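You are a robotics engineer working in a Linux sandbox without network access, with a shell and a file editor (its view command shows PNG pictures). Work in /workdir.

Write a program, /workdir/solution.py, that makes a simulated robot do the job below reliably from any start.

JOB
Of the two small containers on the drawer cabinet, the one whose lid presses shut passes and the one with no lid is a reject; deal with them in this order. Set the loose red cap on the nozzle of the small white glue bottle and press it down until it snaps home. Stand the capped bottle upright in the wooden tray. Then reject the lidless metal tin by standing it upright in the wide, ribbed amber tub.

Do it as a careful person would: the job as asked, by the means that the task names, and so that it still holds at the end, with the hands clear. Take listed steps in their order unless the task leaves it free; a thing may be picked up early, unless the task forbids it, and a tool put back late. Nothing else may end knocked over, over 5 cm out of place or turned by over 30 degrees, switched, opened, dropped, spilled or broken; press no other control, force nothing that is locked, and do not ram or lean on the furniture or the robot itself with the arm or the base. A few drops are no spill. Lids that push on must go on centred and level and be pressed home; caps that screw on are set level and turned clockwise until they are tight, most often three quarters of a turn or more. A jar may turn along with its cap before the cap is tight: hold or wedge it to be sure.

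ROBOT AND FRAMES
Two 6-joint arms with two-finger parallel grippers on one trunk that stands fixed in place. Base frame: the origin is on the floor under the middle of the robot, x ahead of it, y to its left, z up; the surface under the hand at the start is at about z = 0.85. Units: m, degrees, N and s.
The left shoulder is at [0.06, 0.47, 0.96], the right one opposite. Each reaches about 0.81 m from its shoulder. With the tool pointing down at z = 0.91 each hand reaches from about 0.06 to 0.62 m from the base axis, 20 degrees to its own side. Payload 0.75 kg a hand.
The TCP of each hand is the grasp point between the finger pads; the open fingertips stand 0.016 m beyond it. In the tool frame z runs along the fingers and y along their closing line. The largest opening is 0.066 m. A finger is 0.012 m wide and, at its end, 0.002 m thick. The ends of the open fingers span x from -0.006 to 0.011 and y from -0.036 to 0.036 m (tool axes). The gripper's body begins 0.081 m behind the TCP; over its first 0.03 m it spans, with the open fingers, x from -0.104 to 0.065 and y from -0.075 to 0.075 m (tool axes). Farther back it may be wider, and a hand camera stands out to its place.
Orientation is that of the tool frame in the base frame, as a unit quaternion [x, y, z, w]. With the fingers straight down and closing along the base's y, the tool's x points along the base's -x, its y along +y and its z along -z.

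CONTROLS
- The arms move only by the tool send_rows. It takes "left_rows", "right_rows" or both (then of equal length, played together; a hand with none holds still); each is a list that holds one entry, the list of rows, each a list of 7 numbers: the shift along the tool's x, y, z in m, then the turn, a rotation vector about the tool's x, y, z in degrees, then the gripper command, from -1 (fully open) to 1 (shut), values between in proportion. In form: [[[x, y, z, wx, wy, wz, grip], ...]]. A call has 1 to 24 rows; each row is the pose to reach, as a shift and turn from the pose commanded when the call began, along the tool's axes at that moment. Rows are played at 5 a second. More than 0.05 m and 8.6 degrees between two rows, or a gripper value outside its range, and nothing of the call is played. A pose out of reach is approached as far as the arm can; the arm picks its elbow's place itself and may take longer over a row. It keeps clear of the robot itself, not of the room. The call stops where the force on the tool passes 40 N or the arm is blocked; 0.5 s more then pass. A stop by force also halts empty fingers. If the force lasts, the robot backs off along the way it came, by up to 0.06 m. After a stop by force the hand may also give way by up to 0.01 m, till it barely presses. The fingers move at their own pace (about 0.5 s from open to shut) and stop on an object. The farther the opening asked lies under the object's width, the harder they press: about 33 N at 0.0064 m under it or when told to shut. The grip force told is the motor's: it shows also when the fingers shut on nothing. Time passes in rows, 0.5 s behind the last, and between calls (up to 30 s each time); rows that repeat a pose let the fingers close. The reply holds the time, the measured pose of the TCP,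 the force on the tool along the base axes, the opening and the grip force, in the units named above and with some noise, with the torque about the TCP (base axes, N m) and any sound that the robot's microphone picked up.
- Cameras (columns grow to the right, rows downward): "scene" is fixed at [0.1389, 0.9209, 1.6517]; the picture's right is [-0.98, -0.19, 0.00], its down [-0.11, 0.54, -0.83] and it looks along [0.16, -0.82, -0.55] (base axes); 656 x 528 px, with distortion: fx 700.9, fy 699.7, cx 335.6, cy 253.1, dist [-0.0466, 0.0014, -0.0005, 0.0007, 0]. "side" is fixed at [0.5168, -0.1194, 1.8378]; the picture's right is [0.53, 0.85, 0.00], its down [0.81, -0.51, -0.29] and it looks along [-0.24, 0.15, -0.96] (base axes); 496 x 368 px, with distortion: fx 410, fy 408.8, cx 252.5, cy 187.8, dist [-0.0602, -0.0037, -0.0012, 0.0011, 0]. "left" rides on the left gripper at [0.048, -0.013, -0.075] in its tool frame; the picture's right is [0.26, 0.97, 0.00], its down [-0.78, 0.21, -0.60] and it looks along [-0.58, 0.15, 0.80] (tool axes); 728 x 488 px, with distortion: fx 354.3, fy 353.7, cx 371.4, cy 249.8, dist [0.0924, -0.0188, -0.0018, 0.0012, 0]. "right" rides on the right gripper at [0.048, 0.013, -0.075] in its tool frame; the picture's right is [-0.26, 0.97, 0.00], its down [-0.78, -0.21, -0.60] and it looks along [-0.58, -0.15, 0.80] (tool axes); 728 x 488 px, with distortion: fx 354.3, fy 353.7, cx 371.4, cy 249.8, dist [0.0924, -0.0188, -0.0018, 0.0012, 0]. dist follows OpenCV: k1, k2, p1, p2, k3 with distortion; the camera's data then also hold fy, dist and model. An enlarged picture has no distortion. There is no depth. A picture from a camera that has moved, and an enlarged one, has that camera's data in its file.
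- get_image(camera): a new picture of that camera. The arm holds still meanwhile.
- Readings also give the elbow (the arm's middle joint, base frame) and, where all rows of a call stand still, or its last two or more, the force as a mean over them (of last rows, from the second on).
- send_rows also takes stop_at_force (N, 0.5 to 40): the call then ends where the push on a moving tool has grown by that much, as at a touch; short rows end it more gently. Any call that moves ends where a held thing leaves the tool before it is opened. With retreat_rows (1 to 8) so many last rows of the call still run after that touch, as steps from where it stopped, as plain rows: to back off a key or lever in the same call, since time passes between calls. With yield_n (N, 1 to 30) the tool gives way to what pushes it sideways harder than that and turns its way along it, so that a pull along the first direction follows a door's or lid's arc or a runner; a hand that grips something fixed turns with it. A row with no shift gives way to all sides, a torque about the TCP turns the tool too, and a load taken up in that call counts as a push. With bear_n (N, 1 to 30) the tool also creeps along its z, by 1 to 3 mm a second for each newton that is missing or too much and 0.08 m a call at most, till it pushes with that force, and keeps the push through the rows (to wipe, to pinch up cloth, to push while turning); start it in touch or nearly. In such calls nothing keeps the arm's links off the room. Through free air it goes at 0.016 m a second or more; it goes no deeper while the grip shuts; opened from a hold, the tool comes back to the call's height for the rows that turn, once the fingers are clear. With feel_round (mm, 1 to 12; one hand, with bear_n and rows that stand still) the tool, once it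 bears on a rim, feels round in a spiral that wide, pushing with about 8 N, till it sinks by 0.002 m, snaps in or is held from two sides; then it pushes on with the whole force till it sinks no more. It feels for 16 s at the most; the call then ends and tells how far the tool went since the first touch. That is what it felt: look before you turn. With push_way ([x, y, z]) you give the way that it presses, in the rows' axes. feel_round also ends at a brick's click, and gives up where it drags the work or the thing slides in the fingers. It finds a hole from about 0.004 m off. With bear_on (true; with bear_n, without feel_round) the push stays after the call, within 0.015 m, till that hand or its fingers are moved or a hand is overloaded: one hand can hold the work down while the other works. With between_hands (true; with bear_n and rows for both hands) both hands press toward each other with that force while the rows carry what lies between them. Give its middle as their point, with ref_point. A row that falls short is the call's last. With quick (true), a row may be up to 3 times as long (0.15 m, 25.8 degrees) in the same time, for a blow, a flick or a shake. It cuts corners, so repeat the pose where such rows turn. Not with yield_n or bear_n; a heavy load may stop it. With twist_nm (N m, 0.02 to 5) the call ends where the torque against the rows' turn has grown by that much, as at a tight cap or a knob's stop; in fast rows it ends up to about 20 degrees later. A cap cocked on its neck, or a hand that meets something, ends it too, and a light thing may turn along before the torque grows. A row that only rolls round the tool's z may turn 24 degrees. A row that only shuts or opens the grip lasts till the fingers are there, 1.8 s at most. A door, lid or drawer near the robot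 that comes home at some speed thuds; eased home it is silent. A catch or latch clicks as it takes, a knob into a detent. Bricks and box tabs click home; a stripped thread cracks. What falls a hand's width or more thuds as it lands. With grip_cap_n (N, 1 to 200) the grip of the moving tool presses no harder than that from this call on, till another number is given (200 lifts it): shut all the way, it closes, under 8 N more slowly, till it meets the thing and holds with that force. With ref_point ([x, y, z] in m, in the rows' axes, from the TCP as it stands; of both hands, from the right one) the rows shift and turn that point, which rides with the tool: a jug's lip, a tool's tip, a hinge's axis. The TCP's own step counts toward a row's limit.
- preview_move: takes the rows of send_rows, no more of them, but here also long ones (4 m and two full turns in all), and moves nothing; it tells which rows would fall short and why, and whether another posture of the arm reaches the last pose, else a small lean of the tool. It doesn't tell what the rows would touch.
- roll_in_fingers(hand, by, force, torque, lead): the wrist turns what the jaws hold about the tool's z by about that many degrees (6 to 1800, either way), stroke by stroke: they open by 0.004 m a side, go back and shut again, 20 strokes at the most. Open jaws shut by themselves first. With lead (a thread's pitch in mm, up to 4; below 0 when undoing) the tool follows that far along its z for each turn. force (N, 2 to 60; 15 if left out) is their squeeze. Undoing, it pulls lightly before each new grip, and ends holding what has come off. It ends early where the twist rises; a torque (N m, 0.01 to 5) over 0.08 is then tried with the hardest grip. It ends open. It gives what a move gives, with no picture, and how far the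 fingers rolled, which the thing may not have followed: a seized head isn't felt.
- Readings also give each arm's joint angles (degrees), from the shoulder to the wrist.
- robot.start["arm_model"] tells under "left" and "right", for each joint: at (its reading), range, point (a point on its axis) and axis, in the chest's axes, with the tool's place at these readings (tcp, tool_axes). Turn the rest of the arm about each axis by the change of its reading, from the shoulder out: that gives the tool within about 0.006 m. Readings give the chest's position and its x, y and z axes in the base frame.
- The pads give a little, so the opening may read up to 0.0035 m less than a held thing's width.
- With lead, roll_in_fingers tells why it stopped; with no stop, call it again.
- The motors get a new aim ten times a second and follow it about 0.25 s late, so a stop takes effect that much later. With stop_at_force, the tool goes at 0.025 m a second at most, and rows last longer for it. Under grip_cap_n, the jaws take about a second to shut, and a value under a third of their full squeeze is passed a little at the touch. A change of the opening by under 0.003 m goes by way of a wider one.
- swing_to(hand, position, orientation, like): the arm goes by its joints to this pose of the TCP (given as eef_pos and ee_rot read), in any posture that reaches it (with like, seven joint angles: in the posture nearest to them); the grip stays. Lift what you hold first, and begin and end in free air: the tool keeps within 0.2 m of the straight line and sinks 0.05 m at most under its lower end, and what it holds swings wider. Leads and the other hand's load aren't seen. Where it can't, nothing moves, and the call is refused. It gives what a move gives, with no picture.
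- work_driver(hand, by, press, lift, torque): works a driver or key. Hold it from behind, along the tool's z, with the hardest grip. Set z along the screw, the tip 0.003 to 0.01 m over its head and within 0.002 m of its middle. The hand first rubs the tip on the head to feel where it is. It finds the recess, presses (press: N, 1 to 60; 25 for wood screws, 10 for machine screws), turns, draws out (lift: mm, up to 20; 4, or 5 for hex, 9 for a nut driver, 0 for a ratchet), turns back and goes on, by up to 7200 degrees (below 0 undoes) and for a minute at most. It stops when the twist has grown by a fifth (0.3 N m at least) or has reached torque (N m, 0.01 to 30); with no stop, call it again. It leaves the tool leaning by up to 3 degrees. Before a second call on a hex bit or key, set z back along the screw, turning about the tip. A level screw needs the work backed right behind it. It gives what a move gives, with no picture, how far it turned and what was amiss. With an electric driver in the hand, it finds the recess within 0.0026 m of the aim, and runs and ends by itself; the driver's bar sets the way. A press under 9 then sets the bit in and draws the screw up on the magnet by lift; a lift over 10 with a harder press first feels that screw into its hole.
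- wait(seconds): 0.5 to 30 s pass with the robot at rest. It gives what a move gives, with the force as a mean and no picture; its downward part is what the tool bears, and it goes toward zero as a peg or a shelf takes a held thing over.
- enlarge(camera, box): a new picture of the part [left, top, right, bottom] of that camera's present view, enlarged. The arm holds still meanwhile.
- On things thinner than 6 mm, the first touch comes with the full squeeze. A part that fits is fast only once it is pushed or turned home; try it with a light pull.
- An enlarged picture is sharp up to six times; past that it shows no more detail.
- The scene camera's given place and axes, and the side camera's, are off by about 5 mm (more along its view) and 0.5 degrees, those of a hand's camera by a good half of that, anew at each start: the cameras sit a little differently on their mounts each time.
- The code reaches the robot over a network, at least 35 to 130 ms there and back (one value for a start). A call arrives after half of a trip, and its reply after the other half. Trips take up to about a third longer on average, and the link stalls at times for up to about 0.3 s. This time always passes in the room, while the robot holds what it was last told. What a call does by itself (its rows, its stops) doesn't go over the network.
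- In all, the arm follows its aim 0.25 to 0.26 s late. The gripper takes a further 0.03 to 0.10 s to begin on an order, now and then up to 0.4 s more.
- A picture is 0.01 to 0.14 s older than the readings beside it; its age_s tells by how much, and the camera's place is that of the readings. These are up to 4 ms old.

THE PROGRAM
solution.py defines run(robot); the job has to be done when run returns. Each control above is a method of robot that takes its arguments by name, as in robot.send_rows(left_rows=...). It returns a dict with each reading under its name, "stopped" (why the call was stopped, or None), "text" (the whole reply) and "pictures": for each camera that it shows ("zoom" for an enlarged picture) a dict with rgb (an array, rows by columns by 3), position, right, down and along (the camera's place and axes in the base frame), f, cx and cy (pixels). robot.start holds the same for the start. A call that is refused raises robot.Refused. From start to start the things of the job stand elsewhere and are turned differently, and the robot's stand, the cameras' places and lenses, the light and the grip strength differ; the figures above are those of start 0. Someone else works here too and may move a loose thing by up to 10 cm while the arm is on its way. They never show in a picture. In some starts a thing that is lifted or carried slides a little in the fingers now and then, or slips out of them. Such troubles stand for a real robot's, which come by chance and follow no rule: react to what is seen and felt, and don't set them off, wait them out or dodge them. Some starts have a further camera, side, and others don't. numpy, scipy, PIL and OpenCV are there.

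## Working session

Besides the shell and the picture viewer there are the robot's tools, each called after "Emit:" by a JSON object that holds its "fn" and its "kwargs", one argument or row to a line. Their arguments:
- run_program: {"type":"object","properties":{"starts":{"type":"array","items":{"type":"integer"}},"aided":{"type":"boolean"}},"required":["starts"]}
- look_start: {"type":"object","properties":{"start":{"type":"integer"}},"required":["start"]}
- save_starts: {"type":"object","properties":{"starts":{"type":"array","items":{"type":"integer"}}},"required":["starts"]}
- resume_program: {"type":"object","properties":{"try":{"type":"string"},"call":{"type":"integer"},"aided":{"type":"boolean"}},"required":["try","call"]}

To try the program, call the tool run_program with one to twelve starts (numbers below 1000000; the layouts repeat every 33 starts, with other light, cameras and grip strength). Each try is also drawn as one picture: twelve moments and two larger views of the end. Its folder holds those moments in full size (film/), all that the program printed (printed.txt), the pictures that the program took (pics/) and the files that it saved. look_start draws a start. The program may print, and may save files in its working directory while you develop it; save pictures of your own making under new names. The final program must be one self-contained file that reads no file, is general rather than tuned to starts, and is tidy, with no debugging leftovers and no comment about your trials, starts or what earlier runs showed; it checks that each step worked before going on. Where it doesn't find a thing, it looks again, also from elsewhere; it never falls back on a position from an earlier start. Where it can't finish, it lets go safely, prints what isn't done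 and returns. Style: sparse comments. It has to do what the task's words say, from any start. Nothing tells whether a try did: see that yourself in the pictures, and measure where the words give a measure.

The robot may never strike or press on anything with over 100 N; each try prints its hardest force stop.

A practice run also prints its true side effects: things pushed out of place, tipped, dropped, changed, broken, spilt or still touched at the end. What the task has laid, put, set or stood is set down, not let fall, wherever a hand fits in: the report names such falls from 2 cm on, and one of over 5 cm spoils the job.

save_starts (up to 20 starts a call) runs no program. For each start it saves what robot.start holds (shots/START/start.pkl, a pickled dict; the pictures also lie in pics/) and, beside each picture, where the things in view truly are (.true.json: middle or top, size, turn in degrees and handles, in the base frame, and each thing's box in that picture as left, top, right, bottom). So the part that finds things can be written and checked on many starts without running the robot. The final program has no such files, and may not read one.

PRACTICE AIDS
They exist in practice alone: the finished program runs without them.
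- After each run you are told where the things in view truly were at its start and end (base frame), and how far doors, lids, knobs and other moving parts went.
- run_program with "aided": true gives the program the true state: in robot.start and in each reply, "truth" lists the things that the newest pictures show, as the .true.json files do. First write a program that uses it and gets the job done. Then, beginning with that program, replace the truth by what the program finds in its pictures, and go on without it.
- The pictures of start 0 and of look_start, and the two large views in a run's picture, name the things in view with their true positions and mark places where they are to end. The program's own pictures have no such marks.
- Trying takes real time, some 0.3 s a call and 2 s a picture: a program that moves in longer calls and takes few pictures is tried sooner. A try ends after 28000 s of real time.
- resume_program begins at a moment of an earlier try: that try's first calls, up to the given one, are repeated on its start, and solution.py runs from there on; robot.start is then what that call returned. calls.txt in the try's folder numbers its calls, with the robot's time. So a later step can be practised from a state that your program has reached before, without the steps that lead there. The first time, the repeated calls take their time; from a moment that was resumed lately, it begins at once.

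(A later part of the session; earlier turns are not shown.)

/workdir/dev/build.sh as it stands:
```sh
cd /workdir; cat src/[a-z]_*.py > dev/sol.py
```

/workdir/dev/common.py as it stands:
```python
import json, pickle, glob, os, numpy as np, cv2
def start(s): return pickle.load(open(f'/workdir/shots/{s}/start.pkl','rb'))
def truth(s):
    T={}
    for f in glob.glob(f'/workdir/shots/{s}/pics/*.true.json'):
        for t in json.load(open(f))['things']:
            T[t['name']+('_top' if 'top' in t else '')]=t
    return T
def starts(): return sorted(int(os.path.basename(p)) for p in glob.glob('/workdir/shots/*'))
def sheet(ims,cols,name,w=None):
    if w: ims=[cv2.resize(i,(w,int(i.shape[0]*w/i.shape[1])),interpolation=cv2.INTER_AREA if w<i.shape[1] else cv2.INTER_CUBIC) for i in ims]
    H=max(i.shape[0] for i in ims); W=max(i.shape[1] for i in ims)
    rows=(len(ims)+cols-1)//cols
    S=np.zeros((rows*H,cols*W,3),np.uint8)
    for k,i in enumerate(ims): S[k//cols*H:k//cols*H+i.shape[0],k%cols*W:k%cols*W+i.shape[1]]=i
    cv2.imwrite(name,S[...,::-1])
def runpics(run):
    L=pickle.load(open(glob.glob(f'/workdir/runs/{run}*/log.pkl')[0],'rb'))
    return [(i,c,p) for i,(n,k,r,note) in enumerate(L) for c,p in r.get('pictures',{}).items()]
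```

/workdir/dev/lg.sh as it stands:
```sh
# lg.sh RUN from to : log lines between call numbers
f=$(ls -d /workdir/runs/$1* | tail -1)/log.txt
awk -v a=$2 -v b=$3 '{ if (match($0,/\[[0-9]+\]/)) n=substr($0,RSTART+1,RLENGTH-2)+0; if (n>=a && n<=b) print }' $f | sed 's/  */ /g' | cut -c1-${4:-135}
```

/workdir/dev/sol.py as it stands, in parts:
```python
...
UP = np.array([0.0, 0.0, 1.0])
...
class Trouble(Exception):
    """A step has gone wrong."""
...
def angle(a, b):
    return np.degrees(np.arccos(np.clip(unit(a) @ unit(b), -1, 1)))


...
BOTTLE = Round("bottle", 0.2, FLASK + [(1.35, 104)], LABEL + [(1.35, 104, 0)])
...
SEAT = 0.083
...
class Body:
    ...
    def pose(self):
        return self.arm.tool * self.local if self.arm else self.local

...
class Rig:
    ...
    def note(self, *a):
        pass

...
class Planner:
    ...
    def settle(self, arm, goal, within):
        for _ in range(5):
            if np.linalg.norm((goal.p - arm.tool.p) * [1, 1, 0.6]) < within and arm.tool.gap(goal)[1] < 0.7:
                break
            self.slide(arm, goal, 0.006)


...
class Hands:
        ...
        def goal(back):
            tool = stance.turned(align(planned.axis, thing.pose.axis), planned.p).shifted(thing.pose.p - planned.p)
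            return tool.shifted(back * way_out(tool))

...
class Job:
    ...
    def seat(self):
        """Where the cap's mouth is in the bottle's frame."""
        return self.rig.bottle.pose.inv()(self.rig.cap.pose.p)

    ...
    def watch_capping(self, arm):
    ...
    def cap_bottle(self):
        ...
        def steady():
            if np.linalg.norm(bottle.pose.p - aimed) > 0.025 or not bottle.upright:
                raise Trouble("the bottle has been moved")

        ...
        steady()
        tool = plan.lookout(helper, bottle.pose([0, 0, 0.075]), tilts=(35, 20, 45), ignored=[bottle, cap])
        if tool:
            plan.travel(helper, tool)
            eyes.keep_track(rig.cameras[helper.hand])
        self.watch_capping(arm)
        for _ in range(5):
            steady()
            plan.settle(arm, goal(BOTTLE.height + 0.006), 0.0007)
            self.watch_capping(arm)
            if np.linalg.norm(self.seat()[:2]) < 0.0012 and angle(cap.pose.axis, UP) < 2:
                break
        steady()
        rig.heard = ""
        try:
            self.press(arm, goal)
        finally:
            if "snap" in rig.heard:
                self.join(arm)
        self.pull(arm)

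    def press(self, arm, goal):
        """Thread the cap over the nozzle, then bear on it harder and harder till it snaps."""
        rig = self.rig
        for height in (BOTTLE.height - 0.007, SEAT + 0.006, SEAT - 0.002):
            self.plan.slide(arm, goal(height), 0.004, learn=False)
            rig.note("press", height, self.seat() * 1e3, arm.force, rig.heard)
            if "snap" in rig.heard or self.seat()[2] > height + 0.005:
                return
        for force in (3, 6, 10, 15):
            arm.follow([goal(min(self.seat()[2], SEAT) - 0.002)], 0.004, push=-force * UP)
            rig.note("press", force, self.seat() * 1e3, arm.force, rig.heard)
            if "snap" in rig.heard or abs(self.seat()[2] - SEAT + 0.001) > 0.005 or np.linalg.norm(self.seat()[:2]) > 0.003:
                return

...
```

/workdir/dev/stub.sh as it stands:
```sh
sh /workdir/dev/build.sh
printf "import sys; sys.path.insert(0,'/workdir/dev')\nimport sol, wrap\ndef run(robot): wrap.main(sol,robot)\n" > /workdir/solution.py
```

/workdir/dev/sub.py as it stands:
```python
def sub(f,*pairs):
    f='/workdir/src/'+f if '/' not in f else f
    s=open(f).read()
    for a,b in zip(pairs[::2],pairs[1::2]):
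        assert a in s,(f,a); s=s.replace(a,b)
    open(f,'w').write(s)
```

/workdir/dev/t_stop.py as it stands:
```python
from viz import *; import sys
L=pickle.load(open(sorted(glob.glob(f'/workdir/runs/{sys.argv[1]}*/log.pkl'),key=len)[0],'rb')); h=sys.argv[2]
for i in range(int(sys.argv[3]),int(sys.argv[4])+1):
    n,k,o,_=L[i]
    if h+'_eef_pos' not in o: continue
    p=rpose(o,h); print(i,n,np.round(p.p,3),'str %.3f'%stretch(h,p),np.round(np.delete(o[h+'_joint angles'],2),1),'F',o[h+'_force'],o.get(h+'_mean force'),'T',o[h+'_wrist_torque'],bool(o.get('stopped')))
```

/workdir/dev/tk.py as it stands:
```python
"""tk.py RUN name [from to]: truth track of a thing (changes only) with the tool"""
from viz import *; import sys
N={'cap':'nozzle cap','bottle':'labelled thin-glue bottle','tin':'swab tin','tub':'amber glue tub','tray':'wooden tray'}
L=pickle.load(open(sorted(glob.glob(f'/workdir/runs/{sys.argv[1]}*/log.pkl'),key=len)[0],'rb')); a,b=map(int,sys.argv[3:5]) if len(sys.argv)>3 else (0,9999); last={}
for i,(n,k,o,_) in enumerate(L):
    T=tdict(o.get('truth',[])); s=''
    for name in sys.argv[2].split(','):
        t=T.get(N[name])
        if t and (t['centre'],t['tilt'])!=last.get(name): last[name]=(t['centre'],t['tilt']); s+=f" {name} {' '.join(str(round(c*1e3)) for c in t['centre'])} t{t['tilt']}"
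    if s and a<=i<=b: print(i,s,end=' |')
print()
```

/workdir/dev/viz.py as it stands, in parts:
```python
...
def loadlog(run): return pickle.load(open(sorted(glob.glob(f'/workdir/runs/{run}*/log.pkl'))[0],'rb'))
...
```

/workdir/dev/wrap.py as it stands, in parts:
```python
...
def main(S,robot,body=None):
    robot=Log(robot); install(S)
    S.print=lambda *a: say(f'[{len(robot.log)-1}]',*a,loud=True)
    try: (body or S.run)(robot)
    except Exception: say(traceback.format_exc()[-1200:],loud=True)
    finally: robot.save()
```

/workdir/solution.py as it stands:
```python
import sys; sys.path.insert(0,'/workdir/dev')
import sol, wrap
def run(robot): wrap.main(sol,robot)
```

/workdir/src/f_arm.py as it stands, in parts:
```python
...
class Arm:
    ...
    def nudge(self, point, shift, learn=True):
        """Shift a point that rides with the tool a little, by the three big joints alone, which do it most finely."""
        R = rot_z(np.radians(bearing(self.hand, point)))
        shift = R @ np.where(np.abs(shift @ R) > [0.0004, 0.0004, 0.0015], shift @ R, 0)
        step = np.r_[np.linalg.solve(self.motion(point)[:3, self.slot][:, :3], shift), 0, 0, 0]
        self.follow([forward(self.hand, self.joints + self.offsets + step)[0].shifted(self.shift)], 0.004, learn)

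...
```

```bash
cd /workdir/dev && cat > /tmp/e.py <<'E'
import sys; sys.path.insert(0,'/workdir/dev')
from sub import sub
sub('i_job.py',
'''            plan.settle(arm, goal(BOTTLE.height + 0.006), 0.0007)
            self.watch_capping(arm)
            if np.linalg.norm(self.seat()[:2]) < 0.0012 and angle(cap.pose.axis, UP) < 2:
                break
        steady()
        rig.heard = ""
''','''            plan.settle(arm, goal(BOTTLE.height + 0.007), 0.0018)
            self.watch_capping(arm)
            if np.linalg.norm(self.seat()[:2]) < 0.003 and angle(cap.pose.axis, UP) < 1.8:
                break
        for _ in range(3):
            steady()
            if self.thread(arm):
                break
            self.watch_capping(arm)
        else:
            raise Trouble("the cap does not go over the nozzle")
        rig.heard = ""
''',
'''    def press(self, arm, goal):
        """Thread the cap over the nozzle, then bear on it harder and harder till it snaps."""
        rig = self.rig
        for height in (BOTTLE.height - 0.007, SEAT + 0.006, SEAT - 0.002):
''','''    def thread(self, arm):
        """Centre the cap just over the nozzle's tip and lower it; says whether it has passed the tip."""
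        cap, bottle, hover = self.rig.cap, self.rig.bottle, BOTTLE.height + 0.005
        for _ in range(12):
            if np.linalg.norm(self.seat()[:2]) < 0.0007 and abs(self.seat()[2] - hover) < 0.003:
                break
            arm.nudge(cap.pose.p, bottle.pose(hover * UP) - cap.pose.p)
            self.rig.note("nudge", self.seat() * 1e3, angle(cap.pose.axis, UP))
        arm.nudge(cap.pose.p, (BOTTLE.height - 0.008 - self.seat()[2]) * UP, learn=False)
        self.rig.note("thread", self.seat() * 1e3, angle(cap.pose.axis, UP))
        if self.seat()[2] < BOTTLE.height - 0.004:
            return True
        arm.nudge(cap.pose.p, (hover + 0.002 - self.seat()[2]) * UP)
        return False

    def press(self, arm, goal):
        """Lower the cap to its seat, then bear on it harder and harder till it snaps."""
        rig = self.rig
        for height in (SEAT + 0.006, SEAT - 0.002):
''')
E
python /tmp/e.py; sh build.sh; cat > exp5.py <<'E'
import sol, wrap
def run(robot):
    n=[0]; press=sol.Job.press
    def again(job,arm,goal):
        n[0]+=1
        if n[0]<6: raise sol.Trouble(f'again {n[0]}')
        press(job,arm,goal); raise ZeroDivisionError
    sol.Job.press=again
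    wrap.main(sol,robot)
E
printf "import sys; sys.path.insert(0,'/workdir/dev')\nfrom exp5 import run\n" > /workdir/solution.py
```

```text
(no output)
```

Emit:
{"fn": "run_program", "kwargs": {
  "starts": [12,6],
  "aided": true
}}

```text
start 12: the program ran to its end; ended at 239 s after 141 calls; force stops 0; side effects: spare thin glue/cap is still touched; picture: runs/018_start12/film.png
truly, at the start (base frame, m): labelled thin-glue bottle middle [0.324, -0.072, 0.902], turned -36.0 degrees; wooden tray top [0.524, -0.24, 0.858], turned 88.0 degrees; swab tin middle [0.303, 0.131, 0.9], turned 15.0 degrees; wax tub top [0.545, 0.007, 0.862], turned 179.0 degrees; nozzle cap middle [0.404, 0.0, 0.862], turned 90.0 degrees; amber glue tub middle [0.545, 0.007, 0.907], turned 179.0 degrees; wooden tray middle [0.524, -0.24, 0.875], turned 90.0 degrees; lid middle [0.48, 0.42, 1.033], turned -100.0 degrees; top abrasives cabinet drawer middle [0.471, -0.08, 0.719], slid to 0.0 (shut 0.0, open 0.385); wood-glue bottle middle [0.48, 0.42, 0.944], turned -100.0 degrees
truly, at the end (base frame, m): labelled thin-glue bottle middle [0.323, -0.069, 0.902], turned -36.0 degrees; wooden tray top [0.524, -0.24, 0.858], turned 88.0 degrees; swab tin middle [0.303, 0.131, 0.9], turned 15.0 degrees; wax tub top [0.545, 0.007, 0.862], turned 179.0 degrees; nozzle cap middle [0.323, -0.069, 0.945], turned 113.0 degrees; amber glue tub middle [0.545, 0.007, 0.907], turned 179.0 degrees; wooden tray middle [0.524, -0.24, 0.875], turned 90.0 degrees; top abrasives cabinet drawer middle [0.471, -0.08, 0.719], slid to 0.0 (shut 0.0, open 0.385); second abrasives cabinet drawer middle [0.471, -0.08, 0.573], slid to 0.0 (shut 0.0, open 0.385); lid middle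 [0.48, 0.42, 1.033], turned -100.0 degrees; wood-glue bottle middle [0.48, 0.42, 0.944], turned -100.0 degrees
truly, parts that move: top abrasives cabinet drawer slides from 0 (shut) to 385 (open) mm: 0 at the start, 0 to 0 on the way, 0 at the end; second abrasives cabinet drawer slides from 0 (shut) to 385 (open) mm: 0 at the start, 0 to 0 on the way, 0 at the end
[35] Trouble: again 1
[61] Trouble: again 2
[80] Trouble: again 3
[100] Trouble: again 4
[118] Trouble: again 5
[141] SOUND snap
Traceback (most recent call last):
  File "/workdir/dev/wrap.py", line 62, in main
    try: (body or S.run)(robot)
         ~~~~~~~~~~~~~~~^^^^^^^
  File "/workdir/dev/sol.py", line 1753, in run
    Job(robot).do()
    ~~~~~~~~~~~~~^^
  File "/workdir/dev/sol.py", line 1746, in do
    if not self.persist(self.advance, 40):
           ~~~~~~~~~~~~^^^^^^^^^^^^^^^^^^
  File "/workdir/dev/sol.py", line 1735, in persist
    if step() is not False:
       ~~~~^^
  File "/workdir/dev/sol.py", line 1720, in advance
    self.to_do()[0][1]()
    ~~~~~~~~~~~~~~~~~~^^
  File "/workdir/dev/wrap.py", line 56, in g
    r=fn(job,*a,**k); say(f'[{len(job.rig.robot.log)-1}] << {tag}',r,errs(job.rig)); return r
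  File "/workdir/dev/sol.py", line 1604, in cap_bottle
    self.press(arm, goal)
    ~~~~~~~~~~^^^^^^^^^^^
  File "/workdir/dev/exp5.py", line 7, in again
    press(job,arm,goal); raise ZeroDivisionError
                         ^^^^^^^^^^^^^^^^^^^^^^^
ZeroDivisionError

start 6: the program ran to its end; ended at 317 s after 136 calls; force stops 0; side effects: spare thin glue/cap is still touched; picture: runs/018_start6/film.png
truly, at the start (base frame, m): labelled thin-glue bottle middle [0.46, 0.107, 0.902], turned -11.0 degrees; wooden tray top [0.53, -0.119, 0.858], turned 88.0 degrees; swab tin middle [0.408, 0.227, 0.9], turned 104.0 degrees; wax tub top [0.623, 0.109, 0.862], turned 96.0 degrees; nozzle cap middle [0.41, 0.121, 0.862], turned 90.0 degrees; wooden tray middle [0.53, -0.119, 0.875], turned 90.0 degrees; lid middle [0.53, 0.47, 1.033], turned -100.0 degrees; amber glue tub middle [0.623, 0.109, 0.907], turned 96.0 degrees; wood-glue bottle middle [0.53, 0.47, 0.944], turned -100.0 degrees
truly, at the end (base frame, m): labelled thin-glue bottle middle [0.459, 0.109, 0.902], turned -11.0 degrees; wooden tray top [0.53, -0.119, 0.858], turned 88.0 degrees; swab tin middle [0.408, 0.227, 0.9], turned 104.0 degrees; wax tub top [0.623, 0.109, 0.862], turned 96.0 degrees; nozzle cap middle [0.459, 0.109, 0.945], turned 36.0 degrees; amber glue tub middle [0.623, 0.109, 0.907], turned 96.0 degrees; wooden tray middle [0.53, -0.119, 0.875], turned 90.0 degrees; top abrasives cabinet drawer middle [0.521, -0.03, 0.719], slid to 0.0 (shut 0.0, open 0.385); wood-glue bottle middle [0.53, 0.47, 0.944], turned -100.0 degrees; lid middle [0.53, 0.47, 1.033], turned -100.0 degrees; teaspoon middle [0.73, -0.209, 0.857], turned 90.0 degrees
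truly, parts that move: top abrasives cabinet drawer slides from 0 (shut) to 385 (open) mm: 0 at the start, 0 to 0 on the way, 0 at the end; second abrasives cabinet drawer slides from 0 (shut) to 385 (open) mm: 0 at the start, 0 to 0 on the way, 0 at the end
[33] Trouble: again 1
[51] Trouble: again 2
[70] Trouble: again 3
[88] Trouble: again 4
[115] Trouble: again 5
[136] SOUND snap
Traceback (most recent call last):
  File "/workdir/dev/wrap.py", line 62, in main
    try: (body or S.run)(robot)
         ~~~~~~~~~~~~~~~^^^^^^^
  File "/workdir/dev/sol.py", line 1753, in run
    Job(robot).do()
    ~~~~~~~~~~~~~^^
  File "/workdir/dev/sol.py", line 1746, in do
    if not self.persist(self.advance, 40):
           ~~~~~~~~~~~~^^^^^^^^^^^^^^^^^^
  File "/workdir/dev/sol.py", line 1735, in persist
    if step() is not False:
       ~~~~^^
  File "/workdir/dev/sol.py", line 1720, in advance
    self.to_do()[0][1]()
    ~~~~~~~~~~~~~~~~~~^^
  File "/workdir/dev/wrap.py", line 56, in g
    r=fn(job,*a,**k); say(f'[{len(job.rig.robot.log)-1}] << {tag}',r,errs(job.rig)); return r
  File "/workdir/dev/sol.py", line 1604, in cap_bottle
    self.press(arm, goal)
    ~~~~~~~~~~^^^^^^^^^^^
  File "/workdir/dev/exp5.py", line 7, in again
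    press(job,arm,goal); raise ZeroDivisionError
                         ^^^^^^^^^^^^^^^^^^^^^^^
ZeroDivisionError
```

```bash
cd /workdir; for s in 12 6; do sh dev/lg.sh 018_start$s 0 400 150 | grep -E "nudge|thread|press|seat" | sed 's/\.[0-9]*$//' | tr '\n' ' ' | sed 's/\(thread[^]]*\] [0-9]*\)/\1\n/g'; echo; done
```

```text
[26] seat [ 1.6 1.1 139.8] 0 [31] seat [ 0. 1.7 113. ] 0 [32] nudge [ 0.5 -1.1 109.6] 0 [33] nudge [ -0.5 -0.6 110. ] 0 [34] nudge [ 0.2 -0.3 110.6] 0 [35] thread [-0.3 -0.1 95.8] 1
 [47] seat [ 0.5 3. 139.1] 0 [52] seat [ 0.1 3.2 111.4] 0 [57] seat [ -1. 1.8 109.8] 0 [58] nudge [ -1.3 -0.6 109.4] 0 [59] nudge [ 0.4 -0.7 109.9] 0 [60] nudge [ 0.1 -0.5 110.4] 0 [61] thread [ 0.3 -0.1 95.2] 1
 [73] seat [ 0.3 3.3 138.9] 0 [78] seat [ -0.4 2.7 112.8] 0 [79] nudge [ 0. 0.1 109.3] 0 [80] thread [ 0.6 0. 96.8] 1
 [92] seat [ -0.2 2.8 137.4] 0 [97] seat [ 0.5 1. 110.1] 0 [98] nudge [ -0.4 -1.4 110.2] 0 [99] nudge [ -0.1 -0.4 110.3] 0 [100] thread [-0.6 0.1 96.6] 1
 [112] seat [ 1.1 3.3 138.4] 0 [117] seat [ 0. 0.4 111.7] 0 [118] thread [-1. 0.7 94.6] 1
 [130] seat [ 0. 2.8 139.9] 0 [135] seat [ 0.8 2.8 111.9] 0 [136] nudge [ 0.6 1. 111.7] 0 [137] nudge [ 0.1 0.1 107.9] 0 [138] thread [-0.4 0.6 95.5] 1
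 [139] press 0.089 [-0. 0.9 86.3] [ 3.7 4.8 -1.2]  [140] press 0.081 [-0.2 1.4 83.8] [3.9 5.6 2.5]  [141] press 3 [-0.7 0.4 81.8] [-3.5 -5.1 0. ] snap  self.press(arm, goal)  press(job,arm,goal); raise ZeroDivisionError 
[26] seat [ 2.3 2.9 139.6] 0 [31] seat [ 0.1 0.8 108.5] 0 [32] nudge [ 0. 0.6 108.8] 0 [33] thread [-0.7 1.1 95.5] 1
 [45] seat [ 0.2 0.8 140.4] 0 [50] seat [ -0.4 0.2 110.9] 0 [51] thread [-0.6 0.2 97.9] 1
 [63] seat [ 0.1 0.4 137.9] 0 [68] seat [ -0.1 1.3 109.2] 0 [69] nudge [ 0.6 0.3 109.9] 0 [70] thread [ 0.6 0.8 95.1] 1
 [82] seat [ 0.8 -0.2 137.7] 0 [87] seat [ -0.2 0.1 111.9] 0 [88] thread [-0.8 0.5 97.1] 1
 [100] seat [ 0.1 0.8 137.5] 0 [105] seat [ -1.1 1.6 110.9] 0 [106] nudge [ -0.3 0.7 110.5] 0 [107] nudge [ 0.7 0.4 111.1] 0 [108] nudge [ -1. -1.8 107.5] 0 [109] nudge [ -0.5 -0.6 108.2] 0 [110] nudge [ -0.5 1.1 107.8] 0 [111] nudge [ 1.3 0.2 108.1] 0 [112] nudge [ -0.3 -0.7 107.4] 0 [113] nudge [ 0.7 -0.1 110.2] 0 [114] nudge [ 0.2 0.7 109.6] 0 [115] thread [-0.3 1. 95. ] 1
 [127] seat [ -1.4 -0.1 139.7] 0 [132] seat [ -0.2 0. 110.3] 0 [133] thread [-0.4 0. 96.2] 1
 [134] press 0.089 [ 1.4 -1.1 87.2] [ 11.8 -10.5 3.6]  [135] press 0.081 [ 1.9 -1.3 84. ] [ 5.2 -4.7 1.1]  [136] press 3 [-0.1 -0.2 83. ] [-1.3 2.2 0.9] snap  self.press(arm, goal)  press(job,arm,goal); raise ZeroDivisionError 
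```

```bash
cd /workdir && sh dev/stub.sh && export OMP_NUM_THREADS=1 && sh dev/lg.sh 016_start0 98 134 150 | grep -v -E "tray s|bottle s"; cd dev; python tk.py 016_start0 tin,tub 98 134; python t_stop.py 016_start0 left 108 130
```

```text
 [101] left f354 tub s0.81 c0.94 v0.84 miss [-1.4 -1.4 2. ] [ 0. -0. -2.6] z0.3
 [102] scene f4469 tin s0.87 c0.91 v1.00 miss [-1.7 3.1 2.4] [ 0.2 0. -4.7] z1.0
 [104] left f354 tub s0.74 c0.98 v0.66 miss [-0.8 1.3 0.2] [-0.2 0.1 1.6] z0.4
 [104] left f354 tin s0.95 c0.98 v0.53 miss [-0.4 0.9 0. ] [-0. 0. 0.] z0.4
 [105] left f460 tin s0.96 c0.98 v0.53 miss [-0.1 0.2 0.1] [0.1 0. 0. ] z0.2
 [108] left f404 tin s0.90 c0.91 v0.60 miss [-0.2 -0.2 0. ] [-0.1 0.1 0. ] z0.3
 [110] left f365 tin s0.92 c0.92 v0.65 miss [-0.2 0.5 -0.1] [0. 0.2 0. ] z0.4
[111] grip 0.0042 0.0047 33.0
 [113] left f365 tin s0.88 c0.88 v0.59 miss [ 5. -3.5 1.6] [ 0.6 -2.4 -0. ] z5.6
[113] << pick tin None tub[ 1.3 -1.2 0.6] tray[-0.1 0.3 -0. ] tin[-0.7 0.5 0.9] bottle[0.2 0.4 1.6]
[113] >> set_down tin t=95
[113] way_to 0.0165
 [117] left f384 tin s1.00 c0.75 v0.58 miss [ 1.7 -0.8 -1. ] [-0.5 -0.5 -0. ] z1.1
 [118] left f354 tin s0.96 c0.76 v0.59 miss [ 1. -0.4 -0.7] [ 0. -0.1 0. ] z0.6
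 [119] scene f2858 tub s0.76 c0.97 v0.95 miss [-0.6 -1.2 0. ] [ 0. -0. 8.6] z0.6
[119] way_to 0.0163
 [121] left f395 tin s0.97 c0.75 v0.59 miss [ 0.9 -0.3 -0.5] [ 0. -0.3 0. ] z0.7
 [123] left f396 tin s0.98 c0.71 v0.59 miss [ 0.8 -0.3 -0.5] [-0.1 -0.3 -0. ] z0.8
[124] down 0.002 [ 1.3 -1.6 0.6] [ 19. -13.2 7.5]
[125] down 0.005 [ 1.3 -2. 0.8] [ 23.4 -15.9 9.1]
[125] >> release tin t=104
[127] << release tin None tub[-0.9 0.6 0.6] tray[-0.1 0.2 -0. ] tin[-1.8 -2.9 -0. ] bottle[0.2 0.3 1.6]
[127] << set_down tin None tub[-0.9 0.6 0.6] tray[-0.1 0.2 -0. ] tin[-1.8 -2.9 -0. ] bottle[0.2 0.3 1.6]
 [128] scene f3854 tin s0.91 c0.72 v0.59 miss [-0.9 6.4 3. ] [0.4 0. 0. ] z0.6
 [131] scene f2858 tub s0.76 c0.93 v1.00 miss [ 2. -2.9 -0. ] [ 0. -0. 6.7] z1.1
 [133] scene f4516 tin s0.93 c0.77 v0.58 miss [-1.2 2.5 2.2] [0.3 0. 0. ] z0.4
111  tin 335 153 901 t2 |112  tin 334 154 919 t2 |113  tin 334 153 919 t2 |114  tin 332 157 1048 t2 |115  tin 569 120 1046 t6 |116  tin 570 122 1041 t5 |117  tin 570 122 1042 t5 |120  tin 570 123 1032 t4 |122  tin 572 120 920 t0 |124  tin 575 117 912 t1 tub 564 105 907 t0 |125  tin 575 116 913 t2 |126  tin 577 116 912 t0 |
109 send_rows [0.31 0.14 0.94] str 0.359 [ 52.6  -0.7 118.4  -0.8  34.2   1.6] F [-2.6, 1.9, -3.9] None T [-0.22, -0.26, -0.01] False
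111 send_rows [0.31 0.14 0.94] str 0.359 [ 52.7  -0.8 118.4  -1.5  34.2   2.1] F [1.8, -1.3, 0.9] [0.39, -0.29, -0.33] T [-0.1, 0.06, 0.04] False
112 send_rows [0.31 0.14 0.96] str 0.368 [ 52.7  -2.2 116.4  -1.   38.    1.3] F [3.2, -6.9, -1.8] None T [0.34, 0.19, 0.03] False
114 send_rows [0.31 0.14 1.09] str 0.447 [52.6 -7.2 96.2  0.3 64.1 -0.4] F [-2.6, 3.2, -9.9] None T [-0.29, -0.11, -0.04] False
115 send_rows [0.55 0.11 1.09] str 0.587 [34.7 33.9 39.7  6.4 74.7 -8.9] F [-1.6, 0.8, -4.6] None T [-0.05, -0.09, 0.08] False
116 send_rows [0.55 0.11 1.09] str 0.588 [34.5 34.7 39.   6.4 75.6 -8.8] F [-18.8, 12.9, -14.0] None T [-0.29, -0.23, -0.02] False
120 send_rows [0.55 0.11 1.08] str 0.587 [34.6 34.9 40.   6.1 75.1 -8.3] F [18.3, -12.4, 10.7] None T [0.17, 0.32, -0.08] False
122 send_rows [0.56 0.1  0.97] str 0.561 [34.7 37.4 55.9  6.6 60.9 -9.5] F [-10.4, 7.8, -6.6] None T [-0.05, -0.02, -0.02] False
124 send_rows [0.56 0.1  0.96] str 0.558 [34.8 37.6 57.3  6.8 58.3 -9.5] F [19.0, -13.2, 7.5] None T [0.27, 0.21, -0.03] False
125 send_rows [0.56 0.1  0.96] str 0.556 [34.8 37.4 57.8  6.7 57.6 -9.6] F [23.4, -15.9, 9.1] None T [0.07, 0.28, -0.08] False
126 send_rows [0.56 0.1  0.96] str 0.556 [34.8 37.4 58.   7.  57.6 -9.6] F [7.6, -6.9, 3.1] [11.8, -9.25, 3.91] T [-0.1, -0.27, 0.07] False
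127 send_rows [0.55 0.11 1.  ] str 0.560 [34.7 33.3 56.   6.6 63.9 -9. ] F [-9.1, 6.7, -5.2] None T [-0.11, -0.01, 0.04] False
129 send_rows [0.15 0.25 1.1 ] str 0.391 [ 75.1 -28.7 110.9  -8.6  89.1  41.4] F [3.6, -8.8, 3.4] None T [-0.36, -0.21, -0.09] False
130 send_rows [0.15 0.25 1.1 ] str 0.390 [ 75.5 -28.7 110.9  -8.6  89.2  41.7] F [2.0, -0.5, -2.5] None T [-0.21, -0.09, -0.08] False
```

Emit:
{"fn": "run_program", "kwargs": {
  "starts": [14,16,17,18,19,20,21,22],
  "aided": true
}}

```text
start 14: the program ran to its end; ended at 269 s after 112 calls; force stops 0; side effects: none; picture: runs/019_start14/film.png
truly, at the start (base frame, m): labelled thin-glue bottle middle [0.577, 0.04, 0.902], turned -136.0 degrees; wooden tray top [0.53, -0.137, 0.858], turned 88.0 degrees; swab tin middle [0.377, 0.207, 0.9], turned -50.0 degrees; wax tub top [0.56, 0.191, 0.862], turned -92.0 degrees; nozzle cap middle [0.41, 0.103, 0.862], turned 90.0 degrees; amber glue tub middle [0.56, 0.191, 0.907], turned -92.0 degrees; wooden tray middle [0.53, -0.137, 0.875], turned 90.0 degrees; lid middle [0.53, 0.47, 1.033], turned -100.0 degrees; wood-glue bottle middle [0.53, 0.47, 0.944], turned -100.0 degrees
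truly, at the end (base frame, m): labelled thin-glue bottle middle [0.51, -0.122, 0.91], turned -147.0 degrees; wooden tray top [0.53, -0.137, 0.858], turned 88.0 degrees; swab tin middle [0.563, 0.18, 0.912], turned -13.0 degrees; wax tub top [0.56, 0.191, 0.862], turned -92.0 degrees; nozzle cap middle [0.51, -0.122, 0.953], turned 9.0 degrees; lid middle [0.53, 0.47, 1.033], turned -100.0 degrees
truly, parts that move: top abrasives cabinet drawer slides from 0 (shut) to 385 (open) mm: 0 at the start, 0 to 0 on the way, 0 at the end; second abrasives cabinet drawer slides from 0 (shut) to 385 (open) mm: 0 at the start, 0 to 0 on the way, 0 at the end
[37] SOUND snap
[72] STOPPED stopped in row 11 (left hand): the held thing left the tool; the commanded pose is now the measured one
[73] Trouble: stopped in row 11 (left hand): the held thing left the tool; the commanded pose is now the measured one

start 16: the program ran to its end; ended at 234 s after 108 calls; force stops 0; side effects: none; picture: runs/019_start16/film.png
truly, at the start (base frame, m): labelled thin-glue bottle middle [0.422, -0.07, 0.902], turned 24.0 degrees; wooden tray top [0.592, -0.19, 0.858], turned 88.0 degrees; swab tin middle [0.4, 0.172, 0.9], turned 4.0 degrees; wax tub top [0.668, 0.154, 0.862], turned 141.0 degrees; nozzle cap middle [0.472, 0.05, 0.862], turned 90.0 degrees; wooden tray middle [0.592, -0.19, 0.875], turned 90.0 degrees; lid middle [0.53, 0.47, 1.033], turned -100.0 degrees
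truly, at the end (base frame, m): labelled thin-glue bottle middle [0.596, -0.189, 0.91], turned 4.0 degrees; wooden tray top [0.592, -0.19, 0.858], turned 88.0 degrees; swab tin middle [0.664, 0.141, 0.912], turned 35.0 degrees; wax tub top [0.668, 0.154, 0.862], turned 141.0 degrees; lid middle [0.53, 0.47, 1.033], turned -100.0 degrees
truly, parts that move: top abrasives cabinet drawer slides from 0 (shut) to 385 (open) mm: 0 at the start, 0 to 0 on the way, 0 at the end; second abrasives cabinet drawer slides from 0 (shut) to 385 (open) mm: 0 at the start, 0 to 0 on the way, 0 at the end
[49] SOUND snap

start 17: the program ran to its end; ended at 222 s after 97 calls; force stops 0; side effects: none; picture: runs/019_start17/film.png
truly, at the start (base frame, m): labelled thin-glue bottle middle [0.446, -0.074, 0.902], turned -108.0 degrees; wooden tray top [0.532, -0.24, 0.858], turned 88.0 degrees; swab tin middle [0.439, 0.117, 0.9], turned -141.0 degrees; wax tub top [0.644, 0.035, 0.862], turned 140.0 degrees; nozzle cap middle [0.412, 0.0, 0.862], turned 90.0 degrees; lid middle [0.48, 0.42, 1.033], turned -100.0 degrees; wooden tray middle [0.532, -0.24, 0.875], turned 90.0 degrees; wood-glue bottle middle [0.48, 0.42, 0.944], turned -100.0 degrees; amber glue tub middle [0.644, 0.035, 0.907], turned 140.0 degrees; top abrasives cabinet drawer middle [0.471, -0.08, 0.719], slid to 0.0 (shut 0.0, open 0.385)
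truly, at the end (base frame, m): labelled thin-glue bottle middle [0.536, -0.239, 0.91], turned -128.0 degrees; wooden tray top [0.532, -0.24, 0.858], turned 88.0 degrees; swab tin middle [0.624, 0.033, 0.912], turned -137.0 degrees; wax tub top [0.644, 0.035, 0.862], turned 140.0 degrees; lid middle [0.48, 0.42, 1.033], turned -100.0 degrees; nozzle cap middle [0.536, -0.239, 0.953], turned 30.0 degrees; wood-glue bottle middle [0.48, 0.42, 0.944], turned -100.0 degrees; wooden tray middle [0.532, -0.24, 0.875], turned 90.0 degrees
truly, parts that move: top abrasives cabinet drawer slides from 0 (shut) to 385 (open) mm: 0 at the start, 0 to 0 on the way, 0 at the end; second abrasives cabinet drawer slides from 0 (shut) to 385 (open) mm: 0 at the start, 0 to 0 on the way, 0 at the end
[39] SOUND snap

start 18: the program ran to its end; ended at 225 s after 100 calls; force stops 0; side effects: none; picture: runs/019_start18/film.png
truly, at the start (base frame, m): labelled thin-glue bottle middle [0.432, -0.124, 0.902], turned 8.0 degrees; wooden tray top [0.56, -0.29, 0.858], turned 88.0 degrees; swab tin middle [0.407, 0.113, 0.9], turned -125.0 degrees; wax tub top [0.65, 0.069, 0.862], turned -77.0 degrees; nozzle cap middle [0.44, -0.05, 0.862], turned 90.0 degrees; lid middle [0.48, 0.37, 1.033], turned -100.0 degrees; wooden tray middle [0.56, -0.29, 0.875], turned 90.0 degrees; wood-glue bottle middle [0.48, 0.37, 0.944], turned -100.0 degrees; top abrasives cabinet drawer middle [0.471, -0.13, 0.719], slid to 0.0 (shut 0.0, open 0.385); amber glue tub middle [0.65, 0.069, 0.907], turned -77.0 degrees
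truly, at the end (base frame, m): labelled thin-glue bottle middle [0.563, -0.289, 0.91], turned -12.0 degrees; wooden tray top [0.56, -0.29, 0.858], turned 88.0 degrees; swab tin middle [0.635, 0.087, 0.912], turned -128.0 degrees; wax tub top [0.651, 0.069, 0.862], turned -77.0 degrees; lid middle [0.48, 0.37, 1.033], turned -100.0 degrees; wood-glue bottle middle [0.48, 0.37, 0.944], turned -100.0 degrees; nozzle cap middle [0.563, -0.289, 0.953], turned 49.0 degrees
truly, parts that move: top abrasives cabinet drawer slides from 0 (shut) to 385 (open) mm: 0 at the start, 0 to 0 on the way, 0 at the end; second abrasives cabinet drawer slides from 0 (shut) to 385 (open) mm: 0 at the start, 0 to 0 on the way, 0 at the end
[41] SOUND snap

start 19: the program ran to its end; ended at 267 s after 121 calls; force stops 0; side effects: none; picture: runs/019_start19/film.png
truly, at the start (base frame, m): labelled thin-glue bottle middle [0.365, -0.028, 0.902], turned -53.0 degrees; wooden tray top [0.546, -0.19, 0.858], turned 88.0 degrees; swab tin middle [0.373, 0.195, 0.9], turned -36.0 degrees; wax tub top [0.64, 0.16, 0.862], turned -164.0 degrees; nozzle cap middle [0.426, 0.05, 0.862], turned 90.0 degrees; wooden tray middle [0.546, -0.19, 0.875], turned 90.0 degrees; lid middle [0.48, 0.47, 1.033], turned -100.0 degrees; top abrasives cabinet drawer middle [0.471, -0.03, 0.719], slid to 0.0 (shut 0.0, open 0.385)
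truly, at the end (base frame, m): labelled thin-glue bottle middle [0.545, -0.19, 0.91], turned -83.0 degrees; wooden tray top [0.546, -0.19, 0.858], turned 88.0 degrees; swab tin middle [0.641, 0.188, 0.912], turned -27.0 degrees; wax tub top [0.64, 0.16, 0.862], turned -164.0 degrees; lid middle [0.48, 0.47, 1.033], turned -100.0 degrees; nozzle cap middle [0.545, -0.19, 0.953], turned 50.0 degrees; wood-glue bottle middle [0.48, 0.47, 0.944], turned -100.0 degrees
truly, parts that move: top abrasives cabinet drawer slides from 0 (shut) to 385 (open) mm: 0 at the start, 0 to 0 on the way, 0 at the end; second abrasives cabinet drawer slides from 0 (shut) to 385 (open) mm: 0 at the start, 0 to 0 on the way, 0 at the end
[39] SOUND snap

start 20: the program ran to its end; ended at 254 s after 103 calls; force stops 0; side effects: none; picture: runs/019_start20/film.png
truly, at the start (base frame, m): labelled thin-glue bottle middle [0.495, -0.078, 0.902], turned -136.0 degrees; wooden tray top [0.431, -0.24, 0.858], turned 88.0 degrees; swab tin middle [0.369, 0.162, 0.9], turned -174.0 degrees; wax tub top [0.563, 0.095, 0.862], turned -161.0 degrees; nozzle cap middle [0.311, 0.0, 0.862], turned 90.0 degrees; wooden tray middle [0.431, -0.24, 0.875], turned 90.0 degrees; amber glue tub middle [0.563, 0.095, 0.907], turned -161.0 degrees; lid middle [0.48, 0.42, 1.033], turned -100.0 degrees; wood-glue bottle middle [0.48, 0.42, 0.944], turned -100.0 degrees
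truly, at the end (base frame, m): labelled thin-glue bottle middle [0.434, -0.237, 0.91], turned -146.0 degrees; wooden tray top [0.431, -0.24, 0.858], turned 88.0 degrees; swab tin middle [0.575, 0.091, 0.912], turned -167.0 degrees; wax tub top [0.563, 0.095, 0.862], turned -161.0 degrees; nozzle cap middle [0.434, -0.237, 0.953], turned 59.0 degrees; wooden tray middle [0.431, -0.24, 0.875], turned 90.0 degrees; wood-glue bottle middle [0.48, 0.42, 0.944], turned -100.0 degrees
truly, parts that move: top abrasives cabinet drawer slides from 0 (shut) to 385 (open) mm: 0 at the start, 0 to 0 on the way, 0 at the end; second abrasives cabinet drawer slides from 0 (shut) to 385 (open) mm: 0 at the start, 0 to 0 on the way, 0 at the end
[35] SOUND snap
[67] Trouble: the tin has been moved

start 21: the program ran to its end; ended at 229 s after 91 calls; force stops 0; side effects: none; picture: runs/019_start21/film.png
truly, at the start (base frame, m): labelled thin-glue bottle middle [0.446, -0.116, 0.902], turned -72.0 degrees; wooden tray top [0.417, -0.29, 0.858], turned 88.0 degrees; swab tin middle [0.302, 0.091, 0.9], turned 176.0 degrees; wax tub top [0.478, 0.065, 0.862], turned -68.0 degrees; nozzle cap middle [0.297, -0.05, 0.862], turned 90.0 degrees; amber glue tub middle [0.478, 0.065, 0.907], turned -68.0 degrees; wooden tray middle [0.417, -0.29, 0.875], turned 90.0 degrees; lid middle [0.48, 0.37, 1.033], turned -100.0 degrees; wood-glue bottle middle [0.48, 0.37, 0.944], turned -100.0 degrees
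truly, at the end (base frame, m): labelled thin-glue bottle middle [0.42, -0.287, 0.91], turned -82.0 degrees; wooden tray top [0.417, -0.29, 0.858], turned 88.0 degrees; swab tin middle [0.49, 0.063, 0.912], turned -180.0 degrees; wax tub top [0.479, 0.065, 0.862], turned -68.0 degrees; nozzle cap middle [0.42, -0.287, 0.953], turned 60.0 degrees; lid middle [0.48, 0.37, 1.033], turned -100.0 degrees; wooden tray middle [0.417, -0.29, 0.875], turned 90.0 degrees; wood-glue bottle middle [0.48, 0.37, 0.944], turned -100.0 degrees; amber glue tub middle [0.479, 0.065, 0.907], turned -68.0 degrees
truly, parts that move: top abrasives cabinet drawer slides from 0 (shut) to 385 (open) mm: 0 at the start, 0 to 0 on the way, 0 at the end; second abrasives cabinet drawer slides from 0 (shut) to 385 (open) mm: 0 at the start, 0 to 0 on the way, 0 at the end
[37] SOUND snap

start 22: the program ran to its end; ended at 277 s after 120 calls; force stops 0; side effects: none; picture: runs/019_start22/film.png
truly, at the start (base frame, m): labelled thin-glue bottle middle [0.365, -0.181, 0.902], turned -105.0 degrees; wooden tray top [0.524, -0.34, 0.858], turned 88.0 degrees; swab tin middle [0.348, 0.081, 0.9], turned 92.0 degrees; wax tub top [0.565, -0.022, 0.862], turned -96.0 degrees; wooden tray middle [0.524, -0.34, 0.875], turned 90.0 degrees; nozzle cap middle [0.404, -0.1, 0.862], turned 90.0 degrees; lid middle [0.48, 0.32, 1.033], turned -100.0 degrees; amber glue tub middle [0.565, -0.022, 0.907], turned -96.0 degrees; wood-glue bottle middle [0.48, 0.32, 0.944], turned -100.0 degrees; top abrasives cabinet drawer middle [0.471, -0.18, 0.719], slid to 0.0 (shut 0.0, open 0.385)
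truly, at the end (base frame, m): labelled thin-glue bottle middle [0.526, -0.339, 0.91], turned -126.0 degrees; wooden tray top [0.524, -0.34, 0.858], turned 88.0 degrees; swab tin middle [0.556, -0.011, 0.912], turned 68.0 degrees; wax tub top [0.565, -0.022, 0.862], turned -96.0 degrees; lid middle [0.48, 0.32, 1.033], turned -100.0 degrees; wood-glue bottle middle [0.48, 0.32, 0.944], turned -100.0 degrees; nozzle cap middle [0.526, -0.339, 0.953], turned 62.0 degrees
truly, parts that move: top abrasives cabinet drawer slides from 0 (shut) to 385 (open) mm: 0 at the start, 0 to 0 on the way, 0 at the end; second abrasives cabinet drawer slides from 0 (shut) to 385 (open) mm: 0 at the start, 0 to 0 on the way, 0 at the end
[44] SOUND snap
[78] Trouble: the tin has been moved
```

```bash
cd /workdir && export OMP_NUM_THREADS=1 && sh dev/lg.sh 019_start14 55 100 150 | grep -v -E "tray s|bottle s|tub s"; cd dev; python tk.py 019_start14 tin 60 112; python - <<'E'
from viz import *
L=loadlog('019_start14')
for i in range(68,76):
    n,k,o,_=L[i]; print(i,n,o.get('left_eef_pos'),o.get('left_gripper_width'),o.get('left_finger_force'),o.get('clock'))
print(L[72][2]['text'][:600])
E
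sed -n 68,76p ../runs/019_start14/calls.txt
```

```text
[55] choose tin 0.0178 left 25.0 [ 34.3 0.2 115.7 3.9 39.3 -8.3]
[55] >> pick tin t=65
 [59] scene f3975 tin s0.90 c0.57 v1.00 miss [ 2.6 -3.4 1.7] [-0.2 -0. -1.3] z1.4
 [61] left f354 tin s0.96 c0.69 v0.28 miss [-1.4 1.6 -0. ] [ 0.4 -0. 0. ] z0.8
 [62] left f482 tin s0.99 c0.70 v0.28 miss [ 0.5 -0.4 -0.6] [-0. 0.1 0. ] z0.3
 [66] left f400 tin s0.97 c0.63 v0.35 miss [ 0.3 -0.3 -0.9] [-0. 0.1 0. ] z0.2
 [68] left f367 tin s0.94 c0.58 v0.46 miss [ 0.4 -0.3 -0.7] [-0. -0. 0.] z0.3
[69] grip 0.0032 0.004 28.4
 [71] left f367 tin s0.78 c0.61 v0.42 miss [ 3.8 -3.8 0.1] [-2. -0.8 0. ] z4.2
[71] << pick tin None tub[-2. 3.5 0.7] tray[-1. 2.1 -0. ] tin[-2.6 3.2 1.2] bottle[-2.3 3.8 1.6]
[71] >> set_down tin t=71
[71] way_to 0.0199
[72] STOPPED stopped in row 11 (left hand): the held thing left the tool; the commanded pose is now the measured one
[73] Trouble: stopped in row 11 (left hand): the held thing left the tool; the commanded pose is now the measured one
[73] >> recover t=73
[74] << recover None tub[-2. 3.5 0.7] tray[-1. 2.1 -0. ] bottle[-2.3 3.8 1.6]
[74] >> locate tin t=73
 [75] scene f607 tin s0.98 c0.68 v1.00 at [387.5 212.9 901.8] [-0. 0. 1.]
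 [76] scene f3356 tin s0.90 c0.55 v1.00 miss [ 1.4 -2.1 2.4] [-0.2 -0. 0.9] z0.4
[76] << locate tin True tub[-1.9 3.5 0.7] tray[-0.9 2.1 -0. ] tin[-1.1 2. 0. ] bottle[-2.2 3.8 1.6]
[76] choose tin 0.0178 left 25.0 [ 34.8 0.7 115.1 -3.2 39.3 6.9]
[76] >> pick tin t=97
 [80] scene f3975 tin s0.88 c0.53 v1.00 miss [ 1.2 -3.3 2.4] [-0.2 -0. -0.2] z0.4
 [82] left f354 tin s0.84 c0.72 v0.31 miss [ 0.4 0.6 -0.2] [-0.4 -1.4 0. ] z0.6
 [83] left f476 tin s0.88 c0.70 v0.30 miss [ 0.3 0.2 -0.3] [-0.4 -1.2 0. ] z0.7
 [86] left f400 tin s0.94 c0.69 v0.34 miss [-1.2 0.4 -0.2] [-0.1 0.4 -0. ] z0.8
 [88] left f367 tin s0.93 c0.69 v0.45 miss [-0.1 0.5 0. ] [-0.2 0.2 -0. ] z0.5
[89] grip 0.0043 0.004 27.4
 [91] left f367 tin s0.83 c0.72 v0.42 miss [ 5.1 -3.6 0.4] [-1.2 -1.7 0. ] z5.1
[91] << pick tin None tub[-2. 3.5 0.7] tray[-1. 2.2 -0. ] tin[-2.9 3.5 1.7] bottle[-2.3 3.8 1.6]
[91] >> set_down tin t=102
[91] way_to 0.0199
 [95] left f366 tin s0.96 c1.00 v0.47 miss [ 3.9 -2.7 -2.7] [-1.2 -3.1 -0.1] z3.5
 [96] left f354 tin s0.92 c1.00 v0.47 miss [ 1.5 -1.3 -2.2] [-0.2 -0.6 -5.1] z0.9
[97] way_to 0.0191
 [99] left f379 tin s0.96 c1.00 v0.46 miss [ 1.2 -0.8 -1.6] [-0.2 -0.4 -3.7] z0.8
69  tin 381 203 901 t1 |70  tin 379 204 919 t1 |72  tin 389 212 900 t0 |89  tin 394 208 901 t1 |90  tin 393 208 918 t0 |91  tin 394 208 918 t0 |92  tin 397 206 1048 t4 |93  tin 563 178 1048 t4 |94  tin 565 178 1034 t3 |95  tin 565 178 1033 t3 |98  tin 561 181 1035 t1 |100  tin 560 180 918 t0 |102  tin 563 180 913 t1 |103  tin 564 180 912 t0 |104  tin 563 180 912 t0 |
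68 enlarge None None None None
69 send_rows [0.3996, 0.2255, 0.9509] 0.0032 28.4 168.5
70 send_rows [0.3985, 0.2259, 0.9691] 0.0032 28.0 170.8
71 enlarge None None None None
72 send_rows [0.3993, 0.2257, 1.0717] 0.0002 22.3 175.8
73 swing_to [0.3985, 0.2262, 1.0701] 0.0002 22.1 176.6
74 send_rows [0.3986, 0.2262, 1.0703] 0.0182 0.0 177.9
75 get_image None None None None
clock: 175.8
left_eef_pos: [0.3993, 0.2257, 1.0717]
left_ee_rot: [0.299, 0.93, -0.082, 0.197]
left_force: [5.5, -3.4, 7.1]
left_wrist_torque: [0.21, 0.24, -0.01]
left_gripper_width: 0.0002
left_finger_force: 22.3
left_joint angles: [34.6, -4.6, 0.0, 96.6, 2.7, 63.6, -1.8]
left_elbow: [0.0903, 0.4531, 1.2623]
right_eef_pos: [0.1552, -0.2428, 1.1018]
right_ee_rot: [-0.296, 0.946, 0.018, 0.134]
right_force: [0.3, 0.1, 0.5]
right_wrist_torque: [-0.04, -0.01, 0.03]
right_gripper_width: 0.0657
right_finger_force: 0.1
right_joint angles: [77.1, -27.8, 0.0, 109.9, -12.2, 88.3, 41.7]
right_elbow: [0.04
68 166.7 s enlarge
69 168.5 s send_rows
70 170.8 s send_rows
71 170.9 s enlarge
72 175.8 s send_rows
73 176.6 s swing_to
74 177.9 s send_rows
75 178.0 s get_image
76 179.2 s enlarge
```

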